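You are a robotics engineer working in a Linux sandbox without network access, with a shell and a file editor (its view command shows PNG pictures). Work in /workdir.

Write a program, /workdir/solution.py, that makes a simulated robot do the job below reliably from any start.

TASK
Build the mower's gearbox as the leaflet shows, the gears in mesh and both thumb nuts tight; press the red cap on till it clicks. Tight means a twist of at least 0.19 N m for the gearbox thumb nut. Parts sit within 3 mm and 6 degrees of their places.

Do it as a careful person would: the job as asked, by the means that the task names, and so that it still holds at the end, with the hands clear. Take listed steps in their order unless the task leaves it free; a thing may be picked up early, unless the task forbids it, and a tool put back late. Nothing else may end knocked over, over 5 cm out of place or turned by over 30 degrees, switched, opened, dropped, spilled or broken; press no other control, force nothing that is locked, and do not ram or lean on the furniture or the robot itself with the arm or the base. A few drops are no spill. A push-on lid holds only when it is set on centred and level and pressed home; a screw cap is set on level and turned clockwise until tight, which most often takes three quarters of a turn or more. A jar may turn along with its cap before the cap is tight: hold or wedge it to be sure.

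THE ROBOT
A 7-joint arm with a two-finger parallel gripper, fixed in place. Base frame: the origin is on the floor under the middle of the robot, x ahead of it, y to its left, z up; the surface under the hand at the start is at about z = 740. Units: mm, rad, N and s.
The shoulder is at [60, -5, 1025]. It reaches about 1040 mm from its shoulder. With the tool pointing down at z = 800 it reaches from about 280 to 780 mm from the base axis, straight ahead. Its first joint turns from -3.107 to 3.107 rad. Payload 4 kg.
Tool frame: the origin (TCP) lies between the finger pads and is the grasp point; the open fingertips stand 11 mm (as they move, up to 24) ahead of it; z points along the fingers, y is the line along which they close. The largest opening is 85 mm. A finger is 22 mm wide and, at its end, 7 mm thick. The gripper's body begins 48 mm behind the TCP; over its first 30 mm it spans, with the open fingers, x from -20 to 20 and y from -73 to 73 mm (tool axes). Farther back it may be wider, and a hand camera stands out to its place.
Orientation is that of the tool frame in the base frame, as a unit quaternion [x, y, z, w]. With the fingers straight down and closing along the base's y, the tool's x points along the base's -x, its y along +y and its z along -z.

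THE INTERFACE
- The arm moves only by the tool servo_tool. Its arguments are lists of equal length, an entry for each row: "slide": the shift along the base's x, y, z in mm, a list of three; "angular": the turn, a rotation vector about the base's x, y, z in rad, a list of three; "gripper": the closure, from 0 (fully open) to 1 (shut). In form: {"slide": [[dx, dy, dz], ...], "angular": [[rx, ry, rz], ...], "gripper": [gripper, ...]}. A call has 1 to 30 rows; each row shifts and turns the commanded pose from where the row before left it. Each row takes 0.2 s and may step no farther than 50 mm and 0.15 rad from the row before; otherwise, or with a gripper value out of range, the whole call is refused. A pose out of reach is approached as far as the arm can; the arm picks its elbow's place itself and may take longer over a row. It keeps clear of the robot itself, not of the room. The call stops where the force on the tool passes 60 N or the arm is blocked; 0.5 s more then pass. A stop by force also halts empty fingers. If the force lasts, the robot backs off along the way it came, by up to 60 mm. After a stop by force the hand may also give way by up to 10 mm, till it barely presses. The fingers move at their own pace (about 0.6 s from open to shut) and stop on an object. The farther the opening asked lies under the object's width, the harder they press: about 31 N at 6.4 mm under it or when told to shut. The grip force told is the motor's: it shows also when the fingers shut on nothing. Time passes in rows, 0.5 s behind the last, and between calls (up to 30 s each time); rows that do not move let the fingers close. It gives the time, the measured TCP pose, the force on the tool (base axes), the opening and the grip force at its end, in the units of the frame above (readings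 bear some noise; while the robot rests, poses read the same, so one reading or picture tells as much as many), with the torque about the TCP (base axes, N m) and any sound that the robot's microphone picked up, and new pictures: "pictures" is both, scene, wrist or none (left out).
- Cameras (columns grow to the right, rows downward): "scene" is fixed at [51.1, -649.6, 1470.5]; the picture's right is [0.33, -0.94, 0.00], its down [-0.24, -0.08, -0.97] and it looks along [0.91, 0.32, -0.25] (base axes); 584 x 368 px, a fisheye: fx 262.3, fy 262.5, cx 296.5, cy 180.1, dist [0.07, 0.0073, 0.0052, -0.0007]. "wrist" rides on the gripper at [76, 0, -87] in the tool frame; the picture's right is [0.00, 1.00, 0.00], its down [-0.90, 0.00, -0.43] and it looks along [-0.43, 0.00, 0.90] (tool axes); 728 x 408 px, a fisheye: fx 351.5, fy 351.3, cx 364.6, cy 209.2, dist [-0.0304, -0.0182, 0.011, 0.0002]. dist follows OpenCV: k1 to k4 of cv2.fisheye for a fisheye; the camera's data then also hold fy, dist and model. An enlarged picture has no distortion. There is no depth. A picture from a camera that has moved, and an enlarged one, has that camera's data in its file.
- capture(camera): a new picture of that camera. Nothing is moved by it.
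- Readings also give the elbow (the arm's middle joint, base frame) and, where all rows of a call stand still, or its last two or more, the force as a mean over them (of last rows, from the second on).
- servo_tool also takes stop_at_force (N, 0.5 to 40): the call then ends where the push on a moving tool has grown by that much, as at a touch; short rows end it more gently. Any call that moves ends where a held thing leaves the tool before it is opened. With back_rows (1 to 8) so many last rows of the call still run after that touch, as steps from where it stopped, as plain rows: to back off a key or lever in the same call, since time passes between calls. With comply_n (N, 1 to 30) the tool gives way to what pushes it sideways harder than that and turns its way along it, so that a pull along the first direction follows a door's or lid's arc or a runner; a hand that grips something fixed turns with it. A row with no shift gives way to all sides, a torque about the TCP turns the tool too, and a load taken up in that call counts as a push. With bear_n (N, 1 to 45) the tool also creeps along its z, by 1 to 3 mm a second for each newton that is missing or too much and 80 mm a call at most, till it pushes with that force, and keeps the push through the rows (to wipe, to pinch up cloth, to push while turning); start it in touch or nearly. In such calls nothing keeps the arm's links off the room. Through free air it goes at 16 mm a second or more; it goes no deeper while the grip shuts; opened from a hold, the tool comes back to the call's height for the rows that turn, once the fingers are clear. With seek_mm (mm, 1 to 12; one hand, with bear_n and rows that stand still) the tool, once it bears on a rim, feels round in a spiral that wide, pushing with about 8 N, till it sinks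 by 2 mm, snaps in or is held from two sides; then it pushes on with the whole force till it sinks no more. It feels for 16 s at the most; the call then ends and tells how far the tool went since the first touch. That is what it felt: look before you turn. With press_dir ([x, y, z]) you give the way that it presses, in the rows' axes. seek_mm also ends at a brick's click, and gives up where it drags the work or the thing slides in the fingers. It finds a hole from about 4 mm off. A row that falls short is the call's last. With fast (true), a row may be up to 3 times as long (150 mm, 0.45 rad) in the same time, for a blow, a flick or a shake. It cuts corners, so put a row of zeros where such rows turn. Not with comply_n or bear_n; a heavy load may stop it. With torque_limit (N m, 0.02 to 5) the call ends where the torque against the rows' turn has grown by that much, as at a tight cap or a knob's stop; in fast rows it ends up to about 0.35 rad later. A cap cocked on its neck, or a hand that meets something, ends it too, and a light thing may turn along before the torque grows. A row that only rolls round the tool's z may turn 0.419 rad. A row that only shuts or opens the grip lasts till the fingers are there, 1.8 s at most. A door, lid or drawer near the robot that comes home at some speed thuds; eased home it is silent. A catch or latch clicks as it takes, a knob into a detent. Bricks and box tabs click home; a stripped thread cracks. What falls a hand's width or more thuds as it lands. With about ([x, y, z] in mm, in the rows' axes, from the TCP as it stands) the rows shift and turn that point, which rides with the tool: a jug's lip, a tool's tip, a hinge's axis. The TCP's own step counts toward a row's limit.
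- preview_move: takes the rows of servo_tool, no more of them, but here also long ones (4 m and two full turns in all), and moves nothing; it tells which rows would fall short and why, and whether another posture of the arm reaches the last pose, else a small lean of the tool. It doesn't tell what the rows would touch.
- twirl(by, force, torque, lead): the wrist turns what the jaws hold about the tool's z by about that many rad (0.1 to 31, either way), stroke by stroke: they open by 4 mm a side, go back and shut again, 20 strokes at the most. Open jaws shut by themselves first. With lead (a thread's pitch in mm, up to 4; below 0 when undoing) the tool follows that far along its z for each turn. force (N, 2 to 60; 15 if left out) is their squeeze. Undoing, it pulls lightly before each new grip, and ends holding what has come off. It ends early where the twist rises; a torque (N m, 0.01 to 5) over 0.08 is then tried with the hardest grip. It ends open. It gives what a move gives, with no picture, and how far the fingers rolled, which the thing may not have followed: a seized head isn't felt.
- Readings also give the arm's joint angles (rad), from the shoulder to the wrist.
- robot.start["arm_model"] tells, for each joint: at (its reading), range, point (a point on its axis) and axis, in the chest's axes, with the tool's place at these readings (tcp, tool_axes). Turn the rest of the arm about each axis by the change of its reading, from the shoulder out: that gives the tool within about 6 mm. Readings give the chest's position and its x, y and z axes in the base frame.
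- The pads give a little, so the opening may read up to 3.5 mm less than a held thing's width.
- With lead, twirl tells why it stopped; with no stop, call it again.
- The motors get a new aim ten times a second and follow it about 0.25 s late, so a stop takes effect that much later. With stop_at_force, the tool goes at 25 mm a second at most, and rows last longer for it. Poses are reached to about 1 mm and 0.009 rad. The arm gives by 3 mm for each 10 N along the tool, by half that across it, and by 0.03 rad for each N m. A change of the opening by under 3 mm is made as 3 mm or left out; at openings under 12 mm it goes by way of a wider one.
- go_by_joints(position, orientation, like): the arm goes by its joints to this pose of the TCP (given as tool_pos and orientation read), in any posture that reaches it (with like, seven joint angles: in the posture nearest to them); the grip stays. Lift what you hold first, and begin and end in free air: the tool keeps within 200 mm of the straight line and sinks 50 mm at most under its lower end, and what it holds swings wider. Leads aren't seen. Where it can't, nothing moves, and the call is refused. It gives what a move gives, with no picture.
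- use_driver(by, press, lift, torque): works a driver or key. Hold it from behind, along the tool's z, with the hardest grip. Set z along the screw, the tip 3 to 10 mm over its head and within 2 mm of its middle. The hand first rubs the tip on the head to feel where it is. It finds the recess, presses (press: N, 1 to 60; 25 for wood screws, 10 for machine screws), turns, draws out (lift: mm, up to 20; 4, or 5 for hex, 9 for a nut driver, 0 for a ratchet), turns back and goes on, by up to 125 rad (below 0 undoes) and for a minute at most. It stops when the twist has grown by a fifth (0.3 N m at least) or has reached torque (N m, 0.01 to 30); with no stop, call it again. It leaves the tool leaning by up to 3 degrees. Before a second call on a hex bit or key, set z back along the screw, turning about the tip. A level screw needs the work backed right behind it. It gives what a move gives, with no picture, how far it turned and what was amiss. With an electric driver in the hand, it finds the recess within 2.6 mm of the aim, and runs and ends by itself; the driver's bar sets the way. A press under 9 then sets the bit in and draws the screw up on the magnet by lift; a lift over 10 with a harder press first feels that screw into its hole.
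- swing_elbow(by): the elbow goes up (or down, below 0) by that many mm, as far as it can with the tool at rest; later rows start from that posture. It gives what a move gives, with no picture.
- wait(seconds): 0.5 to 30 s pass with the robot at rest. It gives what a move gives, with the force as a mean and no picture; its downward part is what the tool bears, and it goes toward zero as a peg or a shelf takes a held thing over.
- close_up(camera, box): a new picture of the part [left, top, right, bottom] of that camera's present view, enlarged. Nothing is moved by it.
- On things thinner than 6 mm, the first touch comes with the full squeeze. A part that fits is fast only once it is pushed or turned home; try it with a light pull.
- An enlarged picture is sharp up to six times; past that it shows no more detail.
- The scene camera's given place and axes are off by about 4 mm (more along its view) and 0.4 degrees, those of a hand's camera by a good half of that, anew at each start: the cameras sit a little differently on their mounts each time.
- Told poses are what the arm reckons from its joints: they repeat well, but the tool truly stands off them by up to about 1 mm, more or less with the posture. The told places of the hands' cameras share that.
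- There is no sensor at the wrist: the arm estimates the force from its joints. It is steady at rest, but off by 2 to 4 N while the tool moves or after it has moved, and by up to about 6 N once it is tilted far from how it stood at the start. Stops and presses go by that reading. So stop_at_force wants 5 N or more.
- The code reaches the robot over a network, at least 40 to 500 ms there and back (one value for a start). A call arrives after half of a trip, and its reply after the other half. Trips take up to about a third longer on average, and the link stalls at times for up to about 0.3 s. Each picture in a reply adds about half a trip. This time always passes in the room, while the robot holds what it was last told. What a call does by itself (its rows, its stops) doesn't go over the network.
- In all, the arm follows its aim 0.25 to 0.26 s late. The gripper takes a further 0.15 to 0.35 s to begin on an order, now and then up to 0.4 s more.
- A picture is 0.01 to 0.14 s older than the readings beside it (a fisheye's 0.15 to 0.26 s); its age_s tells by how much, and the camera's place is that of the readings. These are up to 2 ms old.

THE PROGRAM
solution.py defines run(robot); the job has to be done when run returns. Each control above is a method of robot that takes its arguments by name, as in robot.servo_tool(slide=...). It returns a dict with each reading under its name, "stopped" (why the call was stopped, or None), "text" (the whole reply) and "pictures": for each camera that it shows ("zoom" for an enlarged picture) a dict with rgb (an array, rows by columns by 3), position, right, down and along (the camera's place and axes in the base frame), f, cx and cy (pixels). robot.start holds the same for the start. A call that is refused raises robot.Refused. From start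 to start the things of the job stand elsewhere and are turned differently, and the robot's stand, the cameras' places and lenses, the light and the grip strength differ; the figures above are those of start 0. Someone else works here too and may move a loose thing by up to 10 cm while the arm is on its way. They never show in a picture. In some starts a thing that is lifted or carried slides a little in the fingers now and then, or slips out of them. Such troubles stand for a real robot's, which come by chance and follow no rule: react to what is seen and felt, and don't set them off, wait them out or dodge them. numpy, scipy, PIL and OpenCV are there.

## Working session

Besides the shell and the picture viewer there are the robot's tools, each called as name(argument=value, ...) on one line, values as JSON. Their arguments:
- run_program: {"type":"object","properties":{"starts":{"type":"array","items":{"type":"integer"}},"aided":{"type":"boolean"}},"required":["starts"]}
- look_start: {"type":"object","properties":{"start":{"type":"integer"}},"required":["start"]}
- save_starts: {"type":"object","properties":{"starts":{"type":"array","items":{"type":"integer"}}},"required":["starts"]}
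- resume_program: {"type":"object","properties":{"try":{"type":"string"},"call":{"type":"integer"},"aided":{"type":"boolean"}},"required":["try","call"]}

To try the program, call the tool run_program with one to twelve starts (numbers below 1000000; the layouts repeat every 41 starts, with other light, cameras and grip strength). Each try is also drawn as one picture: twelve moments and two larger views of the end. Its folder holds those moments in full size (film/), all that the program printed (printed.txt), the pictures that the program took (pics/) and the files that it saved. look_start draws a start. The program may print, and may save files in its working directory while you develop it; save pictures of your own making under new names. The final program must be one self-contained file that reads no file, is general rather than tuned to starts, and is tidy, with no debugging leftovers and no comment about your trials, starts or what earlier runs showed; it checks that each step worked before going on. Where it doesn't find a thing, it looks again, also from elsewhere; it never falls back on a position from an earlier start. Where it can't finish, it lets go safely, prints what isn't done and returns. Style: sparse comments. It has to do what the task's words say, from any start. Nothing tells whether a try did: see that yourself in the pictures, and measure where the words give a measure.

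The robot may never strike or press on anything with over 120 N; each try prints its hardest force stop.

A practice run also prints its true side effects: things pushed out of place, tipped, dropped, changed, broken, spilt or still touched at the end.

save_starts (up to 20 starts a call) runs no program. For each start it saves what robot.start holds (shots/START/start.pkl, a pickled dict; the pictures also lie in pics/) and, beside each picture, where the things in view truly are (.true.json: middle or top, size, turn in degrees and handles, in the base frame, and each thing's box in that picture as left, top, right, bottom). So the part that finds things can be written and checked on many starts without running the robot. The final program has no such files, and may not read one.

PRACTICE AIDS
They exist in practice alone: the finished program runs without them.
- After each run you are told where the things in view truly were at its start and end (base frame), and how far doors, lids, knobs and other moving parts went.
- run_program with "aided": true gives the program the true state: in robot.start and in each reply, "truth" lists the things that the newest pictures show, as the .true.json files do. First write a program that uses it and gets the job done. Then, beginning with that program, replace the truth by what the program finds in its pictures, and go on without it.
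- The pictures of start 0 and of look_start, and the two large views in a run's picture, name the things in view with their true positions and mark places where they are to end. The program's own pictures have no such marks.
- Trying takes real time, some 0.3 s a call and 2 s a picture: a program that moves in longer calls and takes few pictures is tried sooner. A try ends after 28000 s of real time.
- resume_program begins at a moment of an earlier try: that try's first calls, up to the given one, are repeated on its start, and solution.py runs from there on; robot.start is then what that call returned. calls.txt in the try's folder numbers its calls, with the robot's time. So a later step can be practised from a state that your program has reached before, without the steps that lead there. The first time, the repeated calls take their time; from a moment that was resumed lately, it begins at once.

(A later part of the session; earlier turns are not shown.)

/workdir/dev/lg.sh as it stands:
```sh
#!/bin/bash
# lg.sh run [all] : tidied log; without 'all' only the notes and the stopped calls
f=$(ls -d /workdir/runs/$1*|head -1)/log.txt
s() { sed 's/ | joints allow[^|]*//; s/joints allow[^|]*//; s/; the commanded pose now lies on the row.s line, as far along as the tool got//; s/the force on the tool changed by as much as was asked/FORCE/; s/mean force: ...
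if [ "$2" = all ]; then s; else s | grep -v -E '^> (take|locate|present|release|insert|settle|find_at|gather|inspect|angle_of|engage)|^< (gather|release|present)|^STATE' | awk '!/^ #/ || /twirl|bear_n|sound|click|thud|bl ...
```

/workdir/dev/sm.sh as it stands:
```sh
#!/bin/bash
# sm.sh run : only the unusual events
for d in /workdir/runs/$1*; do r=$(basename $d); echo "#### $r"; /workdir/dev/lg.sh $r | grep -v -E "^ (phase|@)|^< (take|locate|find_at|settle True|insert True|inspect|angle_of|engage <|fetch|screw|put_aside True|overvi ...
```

```bash
cd /workdir; cat dev/src/30_view.py; cat dev/devlib.py dev/p1.py; cat dev/dv.py
```

```text
# ---------------------------------------------------------------- pictures

TONES = np.log(np.arange(256, dtype=np.float32) + 14)


def sample(image, uv):
    uv = uv.astype(np.float32)
    return cv2.remap(image, uv[..., 0], uv[..., 1], cv2.INTER_LINEAR, borderMode=cv2.BORDER_REPLICATE)


def ramp(x, low, high):
    return np.clip((x - low) / (high - low), 0, 1)


class Camera:
    """What is learnt of the hand camera: how it sits on its mount, its colour cast and how blue it sees the bench."""

    def __init__(self):
        self.mount(np.zeros(6))
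        self.cast = np.zeros(2, np.float32)
        self.bench = 0.4

    def mount(self, error):
        self.error, self.correction = error, Pose(error[:3], turn(error[3:]))


class View:
    def __init__(self, picture, camera, tool, opening):
        self.rgb = np.ascontiguousarray(picture["rgb"], np.uint8)
        self.camera, self.tool, self.opening = camera, tool, opening
        u, _, vt = np.linalg.svd(np.array([picture[k] for k in ("right", "down", "along")], float).T)
        self.told = Pose(picture["position"], u @ vt)
        self.f = picture["f"]
        self.middle = vec(picture["cx"], picture["cy"])
        self.rows, self.cols = self.rgb.shape[:2]
        self.fields = {}

    @property
    def pose(self):
        return self.told @ self.camera.correction

    @property
    def eye(self):
        return self.pose.p

    def project(self, points):
        pose = self.pose
        q = (points - pose.p) @ pose.R
        return q[..., :2] / np.maximum(q[..., 2:], 1.0) * self.f + self.middle

    def on_plane(self, uv, z):
        pose = self.pose
        q = (np.asarray(uv, float) - self.middle) / self.f
        rays = np.concatenate([q, np.ones_like(q[..., :1])], -1) @ pose.R.T
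        return pose.p + rays * ((z - pose.p[2]) / np.minimum(rays[..., 2:], -1e-3))

    def scale(self, point):
        """Pixels to a millimetre at this point."""
        return self.f / max((point - self.eye) @ self.pose.axis, 1.0)

    def inside(self, uv, margin=2):
        return ((uv >= margin) & (uv < (self.cols - 1 - margin, self.rows - 1 - margin))).all(-1)

    def pixels(self, uv, stride=1):
        """Indices into the picture, or into one of so many times coarser pixels."""
        cols, rows = self.cols // stride, self.rows // stride
        u, v = np.moveaxis(((uv + 0.5) / stride).astype(np.int32), -1, 0)
        return np.clip(v, 0, rows - 1) * cols + np.clip(u, 0, cols - 1)

    def trace(self, P, T):
        """Picture positions and unit normals of edge points."""
        uv = self.project(P)
        along = unit(self.project(P + 0.05 * T) - uv)
        return uv, along[..., ::-1] * (1, -1)

    @property
    def tone(self):
        return cv2.LUT(self.rgb, TONES)

    @property
    def halved(self):
        smooth = cv2.GaussianBlur(self.rgb.astype(np.float32), (0, 0), 0.8)
        return cv2.resize(smooth, (self.cols // 2, self.rows // 2), interpolation=cv2.INTER_AREA).reshape(-1, 3)

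    def hues(self):
        """Blueness, greenness and log brightness of each pixel of the halved picture."""
        r, g, b = np.log(self.halved + 6).T
        return b - r - self.camera.cast[0], g - (r + b) / 2 - self.camera.cast[1], (r + g + b) / 3

    @cached_property
    def likeness(self):
        """How much each pixel of the halved picture looks like each of the colours."""
        blue, green, light = self.hues()

        def band(x, low, high, soft):
            return ramp(x, low - soft, low) * ramp(-x, -high - soft, -high)

        bench = band(blue / self.camera.bench, 0.62, 2, 0.2) * band(green, -0.1, 0.14, 0.08)
        light = light - (np.median(light[bench > 0.9]) if np.mean(bench > 0.9) > 0.03 else np.percentile(light, 60))
        grey = band(blue / self.camera.bench, -0.6, 0.5, 0.35) * band(green, -0.12, 0.12, 0.1)
        glare = 0.8 * (self.halved[:, 0] > 238)
        maps = {"brass": np.maximum(band(blue, -3, -0.7, 0.35) * band(green + 0.25 * blue, -0.13, 0.3, 0.1), glare),
                "orange": band(blue, -3, -0.7, 0.35) * band(green + 0.1 * blue, -0.36, -0.04, 0.1),
                "red": band(blue, -3, -0.6, 0.35) * band(green, -3, -0.38, 0.15),
                "cream": band(blue, -0.45, 0.05, 0.12) * (0.3 + 0.7 * band(light, 0.2, 3, 0.4)),
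                "black": np.maximum(band(blue, -0.3, 0.45, 0.2) * band(light, -5, -0.55, 0.35), 0.6 * grey),
                "steel": grey, "bench": bench,
                "green": band(green, 0.22, 2, 0.1) * band(blue, -0.3, 1, 0.2),
                "wood": band(blue, -1.1, -0.45, 0.15) * band(green, 0, 0.22, 0.08)}
        return np.stack([(255 * maps[colour]).astype(np.uint8) for colour in COLOURS], 1)

    def shows(self, points, others=()):
        """Which points are in the picture, and hidden neither by the gripper nor by the other things."""
        show = self.inside(self.project(points)) & ~hand_hides(self.tool.inv(points), self.opening)
        for thing in others:
            if show.any():
                show[show] = ~thing.hides(points[show], self.eye)
        return show

    def silhouette(self, blocks, grow=0):
        mask = np.zeros((self.rows, self.cols), np.uint8)
        for block in blocks:
            if ((block - self.eye) @ self.told.axis).min() > 5:
                fill(mask, self.project(block), 1)
        return cv2.dilate(mask, disc(grow)) > 0

    @cached_property
    def foreground(self):
        """Pixels that show neither the bench nor the gripper."""
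        light = self.tone.mean(2)
        contrast = np.abs(cv2.GaussianBlur(light, (0, 0), 1.0) - cv2.GaussianBlur(light, (0, 0), 5.0))
        bench = cv2.resize(self.likeness[:, COLOURS.index("bench")].reshape(self.rows // 2, -1), light.shape[::-1])
        other = (bench < 100) | (contrast > 0.14)
        plates = [self.tool([(x, side * y, z) for x in (-width, width) for y, z in outline])
                  for width, outline in finger_plates(self.opening) for side in (-1, 1)]
        return other & ~self.silhouette(plates, 0.022 * self.f)

    def field(self, pixels, blur):
        """Edge direction at these pixels as a doubled-angle vector, of unit length where the edge is clear."""
        blur = 2 ** (round(2 * np.log2(max(blur, 1))) / 2)
        if blur not in self.fields:
            smooth = cv2.GaussianBlur(self.tone, (0, 0), blur)
            gx, gy = (cv2.Sobel(smooth, cv2.CV_32F, *d, scale=blur / 8) for d in ((1, 0), (0, 1)))
            xx, yy, xy = (gx * gx).sum(2), (gy * gy).sum(2), (gx * gy).sum(2)
            doubled = np.dstack([xx - yy, 2 * xy]) / (xx + yy + 0.05 ** 2)[..., None]
            self.fields[blur] = np.round(127 * doubled).astype(np.int8).reshape(-1, 2)
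        return self.fields[blur].take(pixels, 0) * np.float32(1 / 127)

    def agreement(self, P, T, blur):
        """How well the picture's edges run along these edge points, from -1 to 1 for each."""
        uv, n = self.trace(P, T)
        doubled = self.field(self.pixels(uv), blur)
        value = doubled[..., 0] * (n[..., 0] ** 2 - n[..., 1] ** 2) + doubled[..., 1] * 2 * n[..., 0] * n[..., 1]
        return value * self.inside(uv)

    def snap(self, uv, normal, reach):
        """Distance along each normal to the edge next to it, and that edge's weight."""
        stride = max(1.0, reach / 8)
        steps = span(reach + 2 * stride, stride / 2)
        along = normal[:, ::-1] * (1, -1)
        line, tone = uv[:, None] + normal[:, None] * steps[:, None], self.tone
        profile = sum(sample(tone, line + along[:, None] * side * stride) for side in (-2, -1, 0, 1, 2)) / 5
        profile = cv2.GaussianBlur(profile, (9, 1), 1.5)
        slope = np.linalg.norm(profile[:, 2:] - profile[:, :-2], axis=2)
        before, here, after = slope[:, :-2], slope[:, 1:-1], slope[:, 2:]
        strength = here / (here + 0.06)
        merit = strength * ((here >= before) & (here > after)) * np.exp(-0.5 * (steps[2:-2] / (0.7 * reach)) ** 2)
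        best = np.arange(len(uv)), merit.argmax(1)
        fine = 0.5 * (before - after)[best] / np.minimum((before - 2 * here + after)[best], -1e-6)
        weight = strength[best] * (merit[best] > 0) * (here[best] > 0.015) * self.inside(uv, reach)
        return steps[2:-2][best[1]] + np.clip(fine, -1, 1) * stride / 2, weight


def fit(views, edges, place, start, spread, reaches):
    """Fits parameters so that a model's edges lie on the pictures' edges.

    place(x) gives the model's pose, edges(view, pose) its visible points and tangents;
    spread is the parameters' prior deviation, reaches the search widths in pixels."""
    start, spread = np.array(start, float), np.array(spread, float)
    x = start.copy()
    support = 0.0
    for reach in reaches:
        pose, matches = place(x), []
        for view in views:
            P, T = edges(view, pose)
            if len(P):
                uv, normal = view.trace(pose(P), T @ pose.R.T)
                offset, weight = view.snap(uv, normal, reach)
                matches.append((view, P, normal, np.sum(uv * normal, 1) + offset, weight))
        if not matches:
            break
        weight = np.concatenate([m[4] for m in matches])

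        def misfit(values):
            at = place(values)
            return np.concatenate([np.sum(v.project(at(P)) * n, 1) - aim for v, P, n, aim, _ in matches])

        error = misfit(x)
        J = np.stack([misfit(x + d) - error for d in np.diag(spread * 1e-3)], 1) * 1e3
        step, width = np.zeros(len(x)), max(0.3 * reach, 0.8)
        for _ in range(5):
            w = weight / (1 + ((error + J @ step) / width) ** 2) ** 2 / (3 * width) ** 2
            step = -np.linalg.solve(J.T @ (J * w[:, None]) + np.eye(len(x)), J.T @ (w * error) + (x - start) / spread)
        x += step * spread
        support = np.mean((np.abs(error + J @ step) < 1.5 * width) * np.minimum(2 * weight, 1))
    place(x)
    return x, support


def match(views, model, pose, shifts, coarse, others=()):
    """Scores from 0 to 1 for the model at the pose moved by each shift, and the share of it that is in sight."""
    sums, counts, whole = np.zeros((2, len(shifts))), np.zeros((2, 1)), 0
    moves = (shifts - shifts.mean(0)).astype(np.float32)
    pose = pose.moved(shifts.mean(0))
    for view in views:
        if not view.inside(view.project(pose(model.centre)), -model.size / 3 * view.scale(pose.p + model.centre)):
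            continue
        camera = view.pose
        P, T, S, colour = model.marks(pose.inv(camera.p))
        whole = max(whole, len(P))
        points = pose(np.vstack([P, S]))
        show = view.shows(points, others)
        q = ((points[show] - camera.p) @ camera.R).astype(np.float32) + (moves @ camera.R.astype(np.float32))[:, None]
        uv = q[..., :2] * (np.float32(view.f) / np.maximum(q[..., 2:], 1)) + view.middle.astype(np.float32)
        inside, n = view.inside(uv), show[:len(P)].sum()
        _, normal = view.trace(points[show][:n], T[show[:len(P)]] @ pose.R.T)
        doubled = np.c_[normal[:, 0] ** 2 - normal[:, 1] ** 2, 2 * normal[:, 0] * normal[:, 1]].astype(np.float32)
        field = view.field(view.pixels(uv[:, :n]), 0.5 * coarse * view.scale(pose(model.centre)))
        sums[0] += np.einsum("ijk,jk,ij->i", field, doubled, inside[:, :n])
        sums[1] += np.sum(view.likeness[view.pixels(uv[:, n:], 2), colour[show[len(P):]]] * inside[:, n:], 1) / 255
        counts += [[n], [show.sum() - n]]
    edges, colours = sums / (counts + [[0.1 * whole + 1], [1]])
    return np.maximum(edges, 0) * (0.3 + 0.7 * colours) / model.clarity, counts[0, 0] / max(whole, 1)


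def visible_edges(model, others=(), step=None):
    def edges(view, pose):
        P, T = model.edges(pose.inv(view.eye), step or max(model.size / 90, 0.8))
        show = view.shows(pose(P), others)
        return P[show], T[show]
    return edges


def refine(views, model, pose, spread, reach, others=()):
    """The pose fitted to the pictures from up to reach mm away; spread is in mm and rad, in the base's axes."""
    centre = pose(model.centre)
    pixels = reach * max(view.scale(centre) for view in views)
    reaches = np.geomspace(max(pixels, 3.0), 2.0, 4 + (pixels > 12) + (pixels > 24))

    def place(x):
        return pose.turned(x[3:], centre).moved(x[:3])

    return place(fit(views, visible_edges(model, others), place, np.zeros(6), spread, reaches)[0])


def score(views, model, pose, others=()):
    coarse = max(0.8, min(np.linalg.norm(view.eye - pose(model.centre)) for view in views) / 280)
    value, in_sight = match(views, model, pose, np.zeros((1, 3)), coarse, others)
    return value[0], in_sight


def search(views, model, poses, shifts, coarse, others=(), spread=FLAT, tries=3, ground=None):
    """The best (score, pose) among the poses, each moved by each shift and the likeliest ones refined."""
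    rough = []
    for pose in poses:
        free = shifts[ground.clears(pose(model.kernel), shifts)] if ground else shifts
        if len(free):
            values, _ = match(views, model, pose, free, coarse, others)
            rough.append((values.max(), pose.moved(free[values.argmax()])))
    rough.sort(key=lambda r: -r[0])
    fine = [refine(views, model, pose, spread, 1.5 * coarse, others) for value, pose in rough[:tries] if value > 0.08]
    return max([(score(views, model, pose, others)[0], pose) for pose in fine], key=lambda r: r[0], default=(0.0, poses[0]))


def phase(views, thing, lines, count, others=()):
    """The turn about a part's axis at which its teeth or flats fit the pictures best, and how clearly they do."""
    angles = np.arange(48) * 2 * PI / count / 48
    values = np.zeros(len(angles))
    for view in views:
        blur = 0.3 * view.scale(thing.centre)
        for k, angle in enumerate(angles):
            pose = thing.pose @ Pose.flat(0, 0, 0, angle)
            P, T = pose(lines[0]), lines[1] @ pose.R.T
            show = view.shows(P, others) & ~thing.hides(P + 0.6 * unit(view.eye - P), view.eye)
            values[k] += view.agreement(P[show], T[show], blur).sum() / (show.sum() + 10) / len(views)
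    values = sum(np.roll(values, k) * w for k, w in zip(range(-2, 3), (1, 2, 3, 2, 1))) / 9
    return angles[values.argmax()], values.max() - np.median(values)


def patch(half, step):
    return grid(span(half, step), span(half, step), (0,))


def spun(model, x, y, z, yaws):
    """A fixture's poses with its middle over (x, y)."""
    return [Pose.flat(x, y, z, yaw).moved(-turn(UP * yaw) @ model.centre * (1, 1, 0)) for yaw in yaws]
import pickle,time,base64,zlib
LOG=open('log.txt','w')
def note(*a): print(*a,file=LOG,flush=True)
NAMES={'thumb nut':'thumb nut','bronze bushing':'bushing','belt pulley':'pulley','gearbox thumb nut':'thumb nut','gearbox cover':'cover','red shaft cap':'red cap','drilled block':'rack'}
W=[None]; NC=[0]
def hp(p): return W[0].housing.pose.inv(p) if W[0] and W[0].housing else np.array(p)
class Rec:
    """wraps robot, keeps truth, logs"""
    def __init__(s,robot): s.r=robot; s.truth=None; s.start=robot.start; s.Refused=robot.Refused
    def __getattr__(s,k):
        f=getattr(s.r,k)
        def g(**a):
            r=f(**a); NC[0]+=1
            if isinstance(r,dict) and r.get('truth') is not None and k=='close_up': s.truth=r['truth']
            if k!='close_up':
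                o={x:y for x,y in a.items() if x not in('slide','angular','gripper')}
                d='%d rows %s %s g%.2f'%(len(a['slide']),np.sum(a['slide'],0).round(1),np.degrees(np.sum(a['angular'],0)).round(1),a['gripper'][-1]) if 'slide' in a else k
                extra=[l for l in r['text'].split('\n') if not l.startswith(('time','tool_pos','orientation','wrist_','grip_w','finger_f','joint ang','elbow','chest','truth'))]
                note('  #%d t%.0f'%(NC[0],r['time']),d,o or '','->',hp(r['tool_pos']).round(1),'F',r['wrist_force'],'T',r['wrist_torque'],'w',r['grip_width'],r['finger_force'],' | '.join(extra)[:400])
            return r
        return g
_n=[0]
_look=Arm.look
def look(self,target,radius):
    v=_look(self,target,radius); name='v%03d'%_n[0]; _n[0]+=1; v.name=name
    cv2.imwrite(name+'.png',v.rgb[:,:,::-1])
    w=W[0]; g=getattr(w,'gripper',None)
    pickle.dump(dict(told=(v.told.p,v.told.R),f=v.f,middle=v.middle,tool=(v.tool.p,v.tool.R),opening=v.opening,truth=self.robot.truth,error=self.camera.error,cast=self.camera.cast,bench=self.camera.bench,t=self.reading['time'],
      state=state(w) if w else None, held=(g.held.kind,g.grip.p,g.grip.R) if g and g.held else None),open(name+'.pkl','wb'))
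    note('  #%d look'%NC[0],name,hp(target).round(0))
    return v
Arm.look=look
np.set_printoptions(precision=2,suppress=True,linewidth=170)
def state(w):
    f=lambda L:[(t.kind,t.pose.p.tolist(),t.pose.R.tolist(),float(t.trust),bool(t.inspected)) for t in L]
    c=w.arm.camera
    return dict(fixed=f(w.fixed),loose=f(w.loose),error=c.error.tolist(),cast=c.cast.tolist(),bench=float(c.bench),shoulder=w.arm.shoulder.tolist(),closure=w.arm.closure,lens_at=w.arm.lens_at.tolist(),middles=list(map(float,w.gripper.middles)) if hasattr(w,'gripper') else [],n=_n[0],nc=NC[0],
       lens={k:(v if k!='rgb' else v.shape) for k,v in w.arm.lens.items() if k in('rgb','f','cx','cy','dist')})
def restore(robot,s):
    arm=Arm.__new__(Arm); arm.robot=robot; arm.reading=robot.r.wait(seconds=0.5); arm.shoulder=np.array(s['shoulder']); arm.lens=dict(s['lens']); arm.lens['rgb']=np.zeros(arm.lens['rgb'])
    arm.camera=Camera(); arm.camera.mount(np.array(s['error'])); arm.camera.cast=np.array(s['cast'],np.float32); arm.camera.bench=s['bench']; arm.closure=s['closure']; arm.at_rest=True; arm.clicked=False; arm.lens_at=np.array(s.get('lens_at',(76,0,-88)))
    w=World(arm)
    def f(L):
        out=[]
        for k,p,R,t,i in L: out.append(Thing(k,Pose(p,np.array(R)),t)); out[-1].inspected=i
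        return out
    w.fixed=f(s['fixed']); w.loose=f(s['loose']); w.housing=w.fixed[0]; _n[0]=s['n']; NC[0]=s['nc']+1; W[0]=w
    return w
def save_state(w,name): pickle.dump(state(w),open('state_%s.pkl'%name,'wb')); note('STATE',name,'call',NC[0])
def truth_of(th):
    T=W[0].arm.robot.truth or []
    c=[(np.linalg.norm(th.centre-t['centre']),t) for t in T if NAMES.get(t['name'],t['name'])==th.kind]
    if not c: return 'no truth'
    t=min(c,key=lambda x:x[0])[1]
    return 'true %s tilt %s z %s yaw %.0f'%(hp(t['centre']).round(1),t['tilt'],t['foot_top_z'],t['yaw']-np.degrees(W[0].housing.pose.yaw))
def show(x):
    if isinstance(x,Thing): return '<%s %s tilt %.0f trust %.2f>'%(x.kind,hp(x.centre).round(1),np.degrees(x.tilt),x.trust)
    if isinstance(x,Pose): return '<P %s>'%hp(x.p).round(1)
    if isinstance(x,View): return getattr(x,'name','view')
    if isinstance(x,(list,tuple)): return '['+' '.join(show(y) for y in x[:6])+']'
    if isinstance(x,Seat): return x.kind
    if isinstance(x,Plan): return '<plan %.2f lean %.0f x %.0f holdcost %.2f open %.0f>'%(x.cost,np.degrees(x.hold.lean)*np.sign(-x.hold.pose.axis[0]),x.hold.pose(x.hold.middle)[0],x.hold.cost,x.opening)
    if isinstance(x,(float,np.floating)): return '%.2f'%x
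    if isinstance(x,np.ndarray): return str(x.round(3)) if x.size<8 else 'arr'
    if isinstance(x,np.bool_): return str(x)
    return str(x)[:40] if isinstance(x,(str,int,bool,type(None))) else type(x).__name__
def trace(cls,*names):
    for n in names:
        def mk(f,n):
            def g(self,*a,**k):
                note('>',n,*[show(x) for x in a]); t=time.time()
                try: r=f(self,*a,**k)
                except Exception as e: note('!',n,repr(e)); raise
                th=[x for x in a if isinstance(x,Thing)]
                note('<',n,show(r),*([show(th[0]),truth_of(th[0])] if th else []),'%.0fs'%(time.time()-t)); return r
            return g
        setattr(cls,n,mk(getattr(cls,n),n))
trace(World,'inspect','examine','hunt','gather','overview','circuit')
trace(Gripper,'take','locate','release')
trace(Porter,'fetch','put_aside','make_room','clear','put_back','uncover')
trace(Builder,'present','insert','engage','screw','find_at','settle','angle_of')
_sight=Gripper.sight
def sight(self,view):
    g0=self.grip; _sight(self,view); v=score([view],self.held.model,self.held.pose,self.world.fixed)[0]
    note('  sight',(self.grip(self.zone)-g0(self.zone)).round(1),np.degrees(rotvec_of(self.grip.R@g0.R.T)).round(1),'score %.2f'%v,show(self.held),truth_of(self.held))
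Gripper.sight=sight
_lower=Builder.lower
def lower(self,pose,z,*a,**k):
    _lower(self,pose,z,*a,**k); g=self.gripper; note('  @ lower to %.1f: height %.1f off'%(z,g.height),(g.carried(g.foot)-pose(g.foot))[:2].round(1),'rot',np.degrees(rotvec_of(g.carried.R@pose.R.T)).round(1))
Builder.lower=lower
_phase=phase
def phase(views,thing,lines,count,others=()):
    a,c=_phase(views,thing,lines,count,others); note('  phase',thing.kind,count,'%.1f contrast %.2f'%(np.degrees(a+thing.pose.yaw-W[0].housing.pose.yaw)%(360/count),c),truth_of(thing)); return a,c
_install=Builder.install
def install(self,seat):
    k=SEATS.index(seat); note('=====',k,seat.kind,'t',self.arm.reading['time']); _install(self,seat); save_state(self.world,'%02d'%(k+1))
Builder.install=install
_print=print
def print(*a,**k):
    _print(*a,**k)
    if 'file' not in k: note('PRINT',*a)
_binit=Builder.__init__
def binit(self,world): _binit(self,world); W[0]=world; world.gripper=self.gripper
Builder.__init__=binit
def resume(robot):
    robot=Rec(robot); w=restore(robot,STATE); b=Builder(w); b.gripper.middles=list(STATE.get('middles',[])); return w,b
_run=run
_take_stock=World.take_stock
def take_stock(w):
    _take_stock(w); save_state(w,'00')
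    note('stock: missing',{k:n-len(w.of_kind(k)) for k,n in STOCK.items() if n!=len(w.of_kind(k))})
World.take_stock=take_stock
def run(robot):
    t=time.time(); _run(Rec(robot)); _print('calls',NC[0],'views',_n[0],'real %.0f'%(time.time()-t),'MB',__import__('resource').getrusage(0).ru_maxrss//1024)
import glob,pickle,sys,time
for _f in sorted(glob.glob('/workdir/dev/src/*.py')): exec(compile(open(_f).read(),_f,'exec'))
np.set_printoptions(precision=2,suppress=True,linewidth=170)
def load(f): return pickle.load(open(f,'rb'))
def draw(view,P,col=(0,255,0),im=None,r=1):
    if im is None: im=np.ascontiguousarray((255*(view.rgb[:,:,::-1]/255)**0.8).astype(np.uint8))
    for u in view.project(P):
        if np.abs(u).max()<5000: cv2.circle(im,(int(u[0]*16),int(u[1]*16)),int(r*16),col,-1,cv2.LINE_AA,4)
    return im
def montage(ims,n,sz,out='/workdir/dev/a.png'):
    ims=[cv2.resize(i,(sz,int(sz*i.shape[0]/i.shape[1])),interpolation=cv2.INTER_AREA) for i in ims]
    while len(ims)%n: ims.append(ims[0]*0)
    cv2.imwrite(out,np.vstack([np.hstack(ims[i:i+n]) for i in range(0,len(ims),n)]))

def oldview(f,cam):
    d=load(f); return View(d['pic'],cam,Pose(d['pos'],Rotation.from_quat(d['quat']).as_matrix()),d['w'])
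def newview(f,cam):
    d=load(f+'.pkl'); p,R=d['told']
    v=View(dict(rgb=cv2.imread(f+'.png')[:,:,::-1],position=p,right=R[:,0],down=R[:,1],along=R[:,2],f=d['f'],cx=d['middle'][0],cy=d['middle'][1]),cam,Pose(*d['tool']),d['opening'])
    v.truth=d.get('truth'); return v
NAMES={'bronze bushing':'bushing','belt pulley':'pulley','gearbox thumb nut':'thumb nut','gearbox cover':'cover'}
class FakeArm:
    def __init__(s): s.camera=Camera()
def world_of(s):
    arm=Arm.__new__(Arm); arm.shoulder=np.array(s['shoulder']); arm.camera=Camera(); arm.camera.mount(np.array(s['error'])); arm.camera.cast=np.array(s['cast'],np.float32); arm.camera.bench=s['bench']
    w=World(arm); f=lambda L:[Thing(k,Pose(p,np.array(R)),t) for k,p,R,t,i in L]
    w.fixed=f(s['fixed']); w.loose=f(s['loose']); w.housing=w.fixed[0]; return w
def views_of(run,w,ids):
    V=[]
    for i in ids: V.append(newview('%s/v%03d'%(run,i),w.arm.camera)); V[-1].name=i
    return V
def crop(v,c,half,im=None,size=240):
    u=v.project(c).astype(int); h=int(half*v.scale(c)); im=draw(v,c[:0].reshape(0,3)) if im is None else im
    im=cv2.copyMakeBorder(im,h+400,h+400,h+400,h+400,0); return cv2.resize(im[u[1]+400:u[1]+400+2*h,u[0]+400:u[0]+400+2*h],(size,size),interpolation=cv2.INTER_CUBIC)
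def overlay(v,thing,others=(),col=(0,255,0),im=None,r=.6):
    P,T=visible_edges(thing.model,others)(v,thing.pose); return draw(v,thing.pose(P),col,im,r)
```

```bash
cd /workdir; dev/sm.sh 022_start8 150 14; dev/sm.sh 022_start9 190 50; ls runs/022_start8 | grep -v '^v' | head -40 | tr '\n' ' '
```

```text
#### 022_start8
===== 0 bushing t 175.9
> make_room [521.06 30.55 756. ] <bushing [-42.6 89.9 751. ] tilt 0 trust 0.71>
> clear <pulley [ -0.3 24.7 778.9] tilt 180 trust 0.17>
< examine None <pulley [ -9. 27.8 790.5] tilt 145 trust 0.14> true [304.5 -14.4 749. ] tilt 0 z [740.0, 758.0] yaw 5 19s
< clear True <pulley [ -9. 27.8 790.5] tilt 145 trust 0.14> true [304.5 -14.4 749. ] tilt 0 z [740.0, 758.0] yaw 5 23s
< make_room True <bushing [-42.6 89.9 751. ] tilt 0 trust 0.71> true [-42.4 89. 751. ] tilt 0 z [740.0, 762.0] yaw 133 23s
===== 8 short spacer t 604.9
PRINT Trouble: the short spacer is no longer where it was.
===== 15 cover t 981.8
> make_room [340.87 -62.42 740. ] <cover [ 82.8 -179.7 752. ] tilt 0 trust 0.75>
< make_room False <cover [ 82.8 -179.7 752. ] tilt 0 trust 0.75> true [ 83.4 -180.1 752. ] tilt 0 z [740.0, 764.0] yaw 177 0s
> make_room [340.87 -62.66 740. ] <cover [ 83. -179.7 752. ] tilt 0 trust 0.75>
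< make_room False <cover [ 83. -179.7 752. ] tilt 0 trust 0.75> true [ 83.4 -180.1 752. ] tilt 0 z [740.0, 764.0] yaw 177 0s
> make_room [340.67 -62.43 740. ] <cover [ 82.8 -179.9 752. ] tilt 0 trust 0.75>
#### 022_start9
===== 4 plain shaft t 367.1
 sight [ 0.2 -0.1 6.5] [ 0. -5.3 0. ] score 0.67 <plain shaft [ 56.8 0.8 805.5] tilt 5 trust 0.64> true [ 60.1 0.2 794. ] tilt 0 z [754.0, 834.0] yaw -56
< insert False 6s
 sight [-0.4 0.4 13.4] [0. 5.5 0. ] score 0.94 <plain shaft [ 63.4 -0.6 858.7] tilt 5 trust 0.64> true [ 65. -0.6 860. ] tilt 5 z [820.0, 901.0] yaw -56
===== 6 output shaft t 475.6
PRINT Trouble: the output shaft slipped out of the fingers.
 #296 t529 22 rows [-337.4 130.5 105. ] [ -6.1 1.6 -59.7] g1.00 -> [312.7 101.7 906.5] F [-0.7, 2.0, 0.6] w 0.0 24.9 | heard: thud | stopped in row 13: the held thing left the tool; the comm
PRINT Trouble: the output shaft slipped out of the fingers.
< settle False 6s
< examine None <output shaft [321.2 135.2 750.8] tilt 90 trust 0.45> true [321. 135.2 751. ] tilt 90 z [738.0, 764.0] yaw 219 13s
< put_aside False <output shaft [321.2 135.2 750.8] tilt 89 trust 0.36> true [321. 135.2 751. ] tilt 90 z [738.0, 764.0] yaw 219 3s
> make_room [739.12 257.93 750.81] <output shaft [321.2 135.2 750.8] tilt 89 trust 0.36>
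> clear <input shaft [324.3 198.5 773.9] tilt 60 trust 0.26>
< clear True <input shaft [319.5 202.1 773.9] tilt 60 trust 0.09> true [ 546.5 -193.7 794. ] tilt 0 z [740.0, 848.0] yaw 155 3s
< make_room True <output shaft [320.7 135.4 750.8] tilt 89 trust 0.45> true [321. 135.2 751. ] tilt 90 z [738.0, 764.0] yaw 219 3s
< put_aside False <output shaft [321.2 135.2 750.9] tilt 89 trust 0.41> true [321. 135.2 751. ] tilt 90 z [738.0, 764.0] yaw 219 3s
> make_room [739.18 257.92 750.92] <output shaft [321.2 135.2 750.9] tilt 89 trust 0.41>
> clear <input shaft [323.4 198.6 773.9] tilt 60 trust 0.26>
< clear True <input shaft [319.5 198.7 773.9] tilt 60 trust 0.10> true [ 546.5 -193.7 794. ] tilt 0 z [740.0, 848.0] yaw 155 5s
< make_room True <output shaft [320.5 135.3 750.9] tilt 89 trust 0.46> true [321. 135.2 751. ] tilt 90 z [738.0, 764.0] yaw 219 5s
< put_aside False <output shaft [321.2 134.9 750.8] tilt 89 trust 0.42> true [321. 135.2 751. ] tilt 90 z [738.0, 764.0] yaw 219 3s
> make_room [738.95 257.72 750.78] <output shaft [321.2 134.9 750.8] tilt 89 trust 0.42>
> clear <input shaft [324.5 198.1 773.9] tilt 60 trust 0.25>
< clear True <input shaft [331.4 199.6 773.9] tilt 60 trust 0.08> true [ 546.5 -193.7 794. ] tilt 0 z [740.0, 848.0] yaw 155 3s
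< make_room True <output shaft [320.6 135.6 750.7] tilt 89 trust 0.44> true [321. 135.2 751. ] tilt 90 z [738.0, 764.0] yaw 219 3s
< put_aside False <output shaft [321. 135.2 750.8] tilt 89 trust 0.40> true [321. 135.2 751. ] tilt 90 z [738.0, 764.0] yaw 219 5s
> make_room [739.07 258.04 750.76] <output shaft [321. 135.2 750.8] tilt 89 trust 0.40>
> clear <input shaft [324.1 198.5 773.9] tilt 60 trust 0.28>
< clear True <input shaft [329.7 201.3 773.9] tilt 60 trust 0.14> true [ 546.5 -193.7 794. ] tilt 0 z [740.0, 848.0] yaw 155 3s
< make_room True <output shaft [320.7 135.3 750.7] tilt 89 trust 0.44> true [321. 135.2 751. ] tilt 90 z [738.0, 764.0] yaw 219 3s
< put_aside False <output shaft [321.2 135.1 750.8] tilt 89 trust 0.42> true [321. 135.2 751. ] tilt 90 z [738.0, 764.0] yaw 219 3s
> make_room [739.14 257.83 750.77] <output shaft [321.2 135.1 750.8] tilt 89 trust 0.42>
> clear <input shaft [324.4 198.3 773.9] tilt 60 trust 0.28>
< clear True <input shaft [332.1 200.5 773.9] tilt 60 trust 0.12> true [ 546.5 -193.7 794. ] tilt 0 z [740.0, 848.0] yaw 155 3s
< make_room True <output shaft [320.6 135.4 750.8] tilt 89 trust 0.46> true [321. 135.2 751. ] tilt 90 z [738.0, 764.0] yaw 219 3s
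< put_aside False <output shaft [321. 135.3 750.8] tilt 89 trust 0.40> true [321. 135.2 751. ] tilt 90 z [738.0, 764.0] yaw 219 2s
> make_room [739.09 258.13 750.85] <output shaft [321. 135.3 750.8] tilt 89 trust 0.40>
> clear <input shaft [323.9 198.6 773.9] tilt 60 trust 0.30>
< clear True <input shaft [329.5 201. 773.9] tilt 60 trust 0.11> true [ 546.5 -193.7 794. ] tilt 0 z [740.0, 848.0] yaw 155 5s
< make_room True <output shaft [320.3 135.4 750.7] tilt 89 trust 0.46> true [321. 135.2 751. ] tilt 90 z [738.0, 764.0] yaw 219 5s
PRINT Trouble: there is no way to take the output shaft.
< settle False 7s
< put_aside False <output shaft [320.8 135.2 750.7] tilt 89 trust 0.42> true [321. 135.2 751. ] tilt 90 z [738.0, 764.0] yaw 219 4s
> make_room [738.85 258.14 750.69] <output shaft [320.8 135.2 750.7] tilt 89 trust 0.42>
> clear <input shaft [323. 198.3 773.9] tilt 60 trust 0.28>
< clear True <input shaft [328.6 201. 773.9] tilt 60 trust 0.13> true [ 546.5 -193.7 794. ] tilt 0 z [740.0, 848.0] yaw 155 4s
< make_room True <output shaft [320.8 135.3 750.7] tilt 89 trust 0.45> true [321. 135.2 751. ] tilt 90 z [738.0, 764.0] yaw 219 4s
< put_aside False <output shaft [321. 135.2 750.8] tilt 89 trust 0.38> true [321. 135.2 751. ] tilt 90 z [738.0, 764.0] yaw 219 3s
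> make_room [738.97 258.04 750.79] <output shaft [321. 135.2 750.8] tilt 89 trust 0.38>
> clear <input shaft [323.8 198.5 773.9] tilt 60 trust 0.29>
calls.txt film film.png log.txt pics printed.txt solution.py state_00.pkl state_01.pkl state_02.pkl state_03.pkl state_04.pkl state_05.pkl state_06.pkl state_07.pkl state_08.pkl state_09.pkl state_10.pkl state_11.pkl state_12.pkl state_13.pkl state_14.pkl state_15.pkl 
```

```bash
cd /workdir; dev/lg.sh 022_start9 all | awk '/===== 6 /{f=1} f{print}' | cut -c1-200 | head -75
```

```text
===== 6 output shaft t 475.6
> fetch output shaft <P [180. -0. 756.]> 0.50
> gather output shaft 1
< gather [<output shaft [507.2 154.3 780. ] tilt 0 trust 0.55>] 0s
> inspect <output shaft [507.2 154.3 780. ] tilt 0 trust 0.55>
 #263 t478 3 rows [0. 0. 0.] [0. 0. 0.] g0.00 -> [121. 0.9 895.6] F [-0.4, -0.1, 0.2] w 85.3 0.0 
 #264 t479 swing_elbow {'by': 150} -> [121. 0.9 895.6] F [-0.4, -0.2, 0.2] w 85.3 0.1 out of reach, approached as far as the arm can: row 1
 #265 t483 16 rows [ 326.1 -173.9 -34.9] [ -4.8 -19.7 53.6] g0.00 -> [475. 108.3 860.4] F [-0.2, 1.5, -0.6] w 85.3 0.0 
 #266 t484 4 rows [-0.2 0.4 0.3] [-0.1 0. -0.3] g0.00 -> [473.9 108.8 860.8] F [-0.7, 0.7, -0.3] w 85.3 0.1 
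 #267 look v059 [507. 154. 780.]
< inspect [v059] <output shaft [507. 154.4 780. ] tilt 0 trust 0.62> true [507.7 154.9 780. ] tilt 0 z [740.0, 820.0] yaw 26 2s
> take <output shaft [507. 154.4 780. ] tilt 0 trust 0.62> <plan 1.14 lean -28 x 0 holdcost 0.25 open 37>
 #268 t488 4 rows [46. 6.1 -8.7] [ 2.2 -10.5 5.6] g0.00 -> [502.5 145. 853. ] F [1.1, 1.3, -0.6] w 85.3 0.1 
 #269 t489 4 rows [ 0.2 0.8 -0.9] [ 0.3 -0.3 -0.2] g0.00 -> [501.6 146.3 851.9] F [1.1, 1.4, -0.8] w 85.3 0.0 
 #270 t491 3 rows [0. 0. 0.] [0. 0. 0.] g0.57 -> [501.6 146.3 851.9] F [1.1, 1.3, -0.8] w 36.8 0.0 
 #271 look v060 [507. 154. 780.]
> locate <output shaft [507. 154.4 780. ] tilt 0 trust 0.62> [v060]
< locate None <output shaft [506.9 154.5 780. ] tilt 0 trust 0.62> true [507.7 154.9 780. ] tilt 0 z [740.0, 820.0] yaw 26 0s
 #272 t492 1 rows [-0.1 -0.6 -7.8] [0.1 0.3 0.3] g0.57 -> [502.9 145.2 844. ] F [0.3, 0.5, 0.5] w 36.8 0.1 
 #273 t494 10 rows [ -0.2 1.1 -46.9] [ 0.3 -0.2 -0.2] g0.57 {'stop_at_force': 8} -> [501.5 146. 796.3] F [-0.3, 1.7, 0.8] w 36.4 0.0 
 #274 t495 wait {'seconds': 0.5} -> [501.6 146.1 796.6] F [-0.4, 1.7, 0.9] w 36.4 0.1 
 #275 look v061 [507. 154. 780.]
> locate <output shaft [506.9 154.5 780. ] tilt 0 trust 0.62> [v061]
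< locate None <output shaft [507.1 154.7 780. ] tilt 0 trust 0.62> true [507.7 154.9 780. ] tilt 0 z [740.0, 820.0] yaw 26 0s
 #276 t497 3 rows [0. 0. 0.] [0. 0. 0.] g1.00 -> [501.6 146. 796.6] F [-0.5, 1.5, 0.8] w 20.4 30.9 
 #277 t499 5 rows [ 0. 0. 25.] [-0. 0. 0.] g1.00 -> [501.4 146. 821.5] F [1.1, 2.2, -1.2] w 14.0 31.1 
! take Lost('the output shaft slipped out of the fingers')
! fetch Lost('the output shaft slipped out of the fingers')
PRINT Trouble: the output shaft slipped out of the fingers.
 #278 t501 9 rows [ 0. 0. 70.] [0. 0. 0.] g1.00 -> [501.9 146.6 892.4] F [0.9, 1.4, -1.6] w 14.0 31.3 
> fetch output shaft <P [180. -0. 756.]> 0.50
> gather output shaft 1
 #279 t503 3 rows [0. 0. 0.] [0. 0. 0.] g0.00 -> [501.7 146.2 892.3] F [0.6, 0.0, -0.2] w 85.3 0.1 
 #280 t506 6 rows [-85.4 -13.2 133.5] [-1.5 5.1 -5.4] g0.00 -> [ 449.6 76.8 1025.2] F [0.5, 0.4, -0.8] w 85.3 0.2 
 #281 t507 4 rows [ 0.5 -0.9 0.6] [-0. -0.1 0.1] g0.00 -> [ 451.2 76.2 1025.9] F [0.7, 0.8, 0.2] w 85.3 0.0 
 #282 look v062 [506. 155. 740.]
< gather [<output shaft [506.2 155.2 780. ] tilt 0 trust 0.61>] 4s
> inspect <output shaft [506.2 155.2 780. ] tilt 0 trust 0.61>
 #283 t510 6 rows [ 39.3 7.5 -165.2] [-1. 5.5 0.1] g0.00 -> [473.7 109.2 860.7] F [-0.3, -0.4, 0.3] w 85.3 0.0 
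 #284 t511 4 rows [0.1 0.1 0. ] [0.1 0. 0.1] g0.00 -> [473.5 109.3 860.8] F [0.2, 0.7, 0.0] w 85.3 0.0 
 #285 look v063 [506. 155. 780.]
< inspect [v063] <output shaft [506.2 155.3 780. ] tilt 0 trust 0.62> true [507. 155.6 780. ] tilt 0 z [740.0, 820.0] yaw 27 2s
> take <output shaft [506.2 155.3 780. ] tilt 0 trust 0.62> <plan 1.14 lean -28 x 0 holdcost 0.25 open 37>
 #286 t514 4 rows [46. 6.7 -8.7] [ 2.4 -10.4 5.3] g0.00 -> [501.3 146. 851.3] F [-0.1, 1.6, 0.2] w 85.3 0.0 
 #287 t516 4 rows [0.4 0.4 0.8] [ 0.3 -0.3 -0.2] g0.00 -> [502.3 147.5 853. ] F [-0.2, 1.6, 0.4] w 85.3 0.1 
 #288 t518 3 rows [0. 0. 0.] [0. 0. 0.] g0.57 -> [502.3 147.5 853. ] F [-0.2, 1.6, 0.4] w 36.8 0.2 
 #289 look v064 [506. 155. 780.]
> locate <output shaft [506.2 155.3 780. ] tilt 0 trust 0.62> [v064]
< locate None <output shaft [506.2 155.2 780. ] tilt 0 trust 0.62> true [507. 155.6 780. ] tilt 0 z [740.0, 820.0] yaw 27 0s
 #290 t519 1 rows [-1.4 -0. -8.9] [-0.4 0.3 -0.1] g0.57 -> [501.2 146.4 844. ] F [0.7, 0.7, 1.2] w 36.8 0.2 
 #291 t521 10 rows [ 0.1 -0. -46.9] [ 0.2 -0.1 -0.2] g0.57 {'stop_at_force': 8} -> [501.1 146.6 796.9] F [0.0, 1.4, 0.8] w 36.8 0.0 
 #292 t522 wait {'seconds': 0.5} -> [501.1 146.6 797.1] F [0.0, 1.3, 0.8] w 36.8 0.0 
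 #293 look v065 [506. 155. 780.]
> locate <output shaft [506.2 155.2 780. ] tilt 0 trust 0.62> [v065]
< locate None <output shaft [506.2 155.5 780. ] tilt 0 trust 0.62> true [507. 155.6 780. ] tilt 0 z [740.0, 820.0] yaw 27 0s
 #294 t524 3 rows [0. 0. 0.] [0. 0. 0.] g1.00 -> [501.1 146.6 797.1] F [0.0, 1.3, 0.9] w 20.4 30.9 
 #295 t526 5 rows [ 0. 0. 25.] [ 0. 0. -0.] g1.00 -> [500.8 146.2 821.8] F [0.5, 0.8, -1.9] w 20.4 30.4 
< take None <output shaft [506.2 155.3 779.9] tilt 0 trust 0.62> true [507. 155.6 780. ] tilt 0 z [740.0, 820.0] yaw 27 5s
< fetch 0.00 12s
> insert output shaft 0.00 []
> present output shaft 0.00
 #296 t529 22 rows [-337.4 130.5 105. ] [ -6.1 1.6 -59.7] g1.00 -> [312.7 101.7 906.5] F [-0.7, 2.0, 0.6] w 0.0 24.9 | heard: thud | stopped in row 13: the held thing left the tool; the commanded pose
! present Lost('the output shaft slipped out of the fingers')
! insert Lost('the output shaft slipped out of the fingers')
PRINT Trouble: the output shaft slipped out of the fingers.
 #297 t532 9 rows [ 0. 0. 70.] [0. 0. 0.] g1.00 -> [312.6 101.7 976.9] F [0.9, 1.0, 0.2] w 0.0 25.3 
> settle output shaft 0.30
> find_at output shaft 0.30 False
 #298 t534 3 rows [0. 0. 0.] [0. 0. 0.] g0.00 -> [312.6 101.9 977. ] F [1.1, 1.1, 0.2] w 85.3 0.0 
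 #299 t536 8 rows [-181.5 13.2 -98.1] [-4.8 31.8 39.3] g0.00 -> [175.3 -16.5 878.9] F [0.9, -0.7, -1.3] w 85.3 0.1 
 #300 t538 4 rows [-0.7 -0.2 0. ] [ 0.3 -0.2 0. ] g0.00 -> [174.5 -18. 878.4] F [-0.1, 0.9, -0.8] w 85.3 0.1 
 #301 look v066 [180. -0. 796.]
 #302 t541 12 rows [20.6 -8.6 0.5] [-1.1 -1.7 74.6] g0.00 -> [195.6 -9.7 879.1] F [-0.3, 0.5, -0.9] w 85.3 0.1 
 #303 t542 swing_elbow {'by': 150} -> [195.5 -9.7 879.4] F [0.1, 0.4, -0.5] w 85.3 0.2 out of reach, approached as far as the arm can: row 1
 #304 t543 4 rows [-0.1 0.4 -0.5] [-0. -0.2 0.1] g0.00 -> [194.8 -8.4 878.5] F [-0.4, 1.6, -0.7] w 85.3 0.0 
```

```bash
cd /workdir; dev/sm.sh 022_start6 170 12; dev/sm.sh 022_start7 190 14; cat dev/t1.py | head -40; ls runs/022_start6/state* runs/022_start7/state* runs/022_start9/state* | tr '\n' ' '; for s in 6 7 9; do ls runs/022_start$s/v*.pkl | tail -1; done
```

```text
#### 022_start6
< hunt [<dowel pin [128. -62. 762.] tilt 0 trust 0.57> <dowel pin [ -2. -8. 784.] tilt 0 trust 0.35> <dowel pin [258. -72. 762.] tilt 0 trust 0.35>] 9s
< examine None <dowel pin [128.2 -61.2 762. ] tilt 0 trust 0.54> true [128.4 -61.1 762. ] tilt 0 z [748.0, 776.0] yaw 59 16s
===== 2 dowel pin t 358.6
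< put_aside False <dowel pin [128.2 -61.3 762. ] tilt 0 trust 0.73> true [128.4 -61.1 762. ] tilt 0 z [748.0, 776.0] yaw 59 12s
> make_room [458.79 -97.76 762. ] <dowel pin [128.2 -61.3 762. ] tilt 0 trust 0.73>
< make_room False <dowel pin [128.2 -61.3 762. ] tilt 0 trust 0.73> true [128.4 -61.1 762. ] tilt 0 z [748.0, 776.0] yaw 59 0s
< examine None <dowel pin [127.9 -60.8 762. ] tilt 0 trust 0.55> true [128.4 -61.1 762. ] tilt 0 z [748.0, 776.0] yaw 59 11s
< put_aside False <dowel pin [127.9 -60.8 762. ] tilt 0 trust 0.55> true [128.4 -61.1 762. ] tilt 0 z [748.0, 776.0] yaw 59 13s
> make_room [459.29 -97.47 762. ] <dowel pin [127.9 -60.8 762. ] tilt 0 trust 0.55>
< make_room False <dowel pin [127.9 -60.8 762. ] tilt 0 trust 0.55> true [128.4 -61.1 762. ] tilt 0 z [748.0, 776.0] yaw 59 0s
===== 3 dowel pin t 480.1
< examine None <dowel pin [128. -61. 762.] tilt 0 trust 0.55> true [128.4 -61.1 762. ] tilt 0 z [748.0, 776.0] yaw 59 10s
#### 022_start7
===== 3 dowel pin t 309.1
 #177 t333 15 rows [321.6 140.4 105. ] [ 0.4 0.1 -75.1] g1.00 -> [161.1 -17.7 911.2] F [1.4, 0.9, -0.5] w 0.0 35.5 | heard: thud | stopped in row 13: the held thing left the tool; the comman
PRINT Trouble: the dowel pin slipped out of the fingers.
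< settle False 6s
< examine None <dowel pin [127.4 -82.3 743.5] tilt 90 trust 0.57> true [127.7 -82.4 744. ] tilt 90 z [739.0, 749.0] yaw -84 11s
< put_aside False <dowel pin [127.5 -82.2 743.5] tilt 90 trust 0.55> true [127.7 -82.4 744. ] tilt 90 z [739.0, 749.0] yaw -84 3s
> make_room [484.96 205.31 743.53] <dowel pin [127.5 -82.2 743.5] tilt 90 trust 0.55>
< make_room False <dowel pin [127.5 -82.2 743.5] tilt 90 trust 0.55> true [127.7 -82.4 744. ] tilt 90 z [739.0, 749.0] yaw -84 0s
< examine None <dowel pin [127.4 -82.1 743.9] tilt 90 trust 0.61> true [127.7 -82.4 744. ] tilt 90 z [739.0, 749.0] yaw -84 11s
< put_aside False <dowel pin [127.6 -80.7 743.9] tilt 91 trust 0.49> true [127.7 -82.4 744. ] tilt 90 z [739.0, 749.0] yaw -84 4s
> make_room [486.13 206.31 743.9 ] <dowel pin [127.6 -80.7 743.9] tilt 91 trust 0.49>
< make_room False <dowel pin [127.6 -80.7 743.9] tilt 91 trust 0.49> true [127.7 -82.4 744. ] tilt 90 z [739.0, 749.0] yaw -84 0s
< examine None <dowel pin [127.5 -82.1 743.8] tilt 90 trust 0.54> true [127.7 -82.4 744. ] tilt 90 z [739.0, 749.0] yaw -84 13s
< put_aside False <dowel pin [127.7 -80.7 743.8] tilt 91 trust 0.51> true [127.7 -82.4 744. ] tilt 90 z [739.0, 749.0] yaw -84 3s
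from dv import *
s=load('/workdir/runs/020_start1/state_16.pkl'); w=world_of(s); w.loose=[]
P=Porter(w,None)
H=w.housing.pose
rng=np.random.default_rng(int(sys.argv[1]))
def source(thing):
    ends = [thing.pose] + [thing.pose @ Pose(UP * thing.model.centre[2] * 2, DOWN)] * (thing.kind in REVERSIBLE)
    return Site(w,thing,[pose for end in ends for pose in spins(end, 24, heading(end.R[2]) * (thing.freedom is LYING))],taking=True)
full=list(w.fixed)
for kind,tilts in [(k,FALLEN[k]) for k in ('bushing','dowel pin','short spacer','long spacer','red cap','thumb nut')]:
    k=[i for i,x in enumerate(SEATS) if x.kind==kind][-1]; seat=SEATS[k]; w.fixed=full[:2+min(k,16)]
    goal=H@Pose(seat.place)
    for tilt in set(tilts+USUAL.get(kind,()))-{0}:
        out=[];t0=time.time()
        for n in range(4):
            while 1:
                c=H((rng.uniform(-400,600),rng.uniform(-250,100),0)); u,v,_=H.inv(c)
                if not(-130<u<330 and -130<v<130): break
            th=Thing(kind,MODELS[kind].resting(c[0],c[1],740,np.radians(tilt),rng.uniform(0,6.28))); w.loose=[th]
            ways=[h for h in holds(kind) if h.lean<=seat.lean+.01 and (seat.lean or not h.pose.p[0])]
            res=''
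            for step in range(4):
                src=source(th)
                if plan_carry(ways,src,Site(w,th,spins(goal))): res+='F'; break
                allw=[h for z in range(len(ZONES[kind])) for h in holds(kind,z)]
                for tgs in P.resting_sites(th):
                    pl=cheapest(plan_carry(allw,src,tg) for tg in tgs)
                    if pl: break
                if not pl: res+='X(r%.0f)'%np.linalg.norm((th.centre-w.arm.shoulder)[:2]); break
                th.pose=pl.end; tl=th.tilt; res+='U' if tl<.1 else 'T' if tl<1 else 'L'; th.pose=th.model.resting(*th.centre[:2],740,0 if tl<1 else np.radians(ON_ITS_SIDE[kind]),heading(th.pose.axis) if tl>1 else 0); res+='(%.0f,%.1f)'%(np.degrees(pl.hold.lean),pl.cost)
            out.append(res)
        print(kind,tilt,out,'%.0fs'%(time.time()-t0),flush=True)
runs/022_start6/state_00.pkl runs/022_start6/state_01.pkl runs/022_start6/state_02.pkl runs/022_start6/state_03.pkl runs/022_start7/state_00.pkl runs/022_start7/state_01.pkl runs/022_start7/state_02.pkl runs/022_start7/state_03.pkl runs/022_start9/state_00.pkl runs/022_start9/state_01.pkl runs/022_start9/state_02.pkl runs/022_start9/state_03.pkl runs/022_start9/state_04.pkl runs/022_start9/state_05.pkl runs/022_start9/state_06.pkl runs/022_start6/v174.pkl
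runs/022_start7/v169.pkl
runs/022_start9/v154.pkl
```

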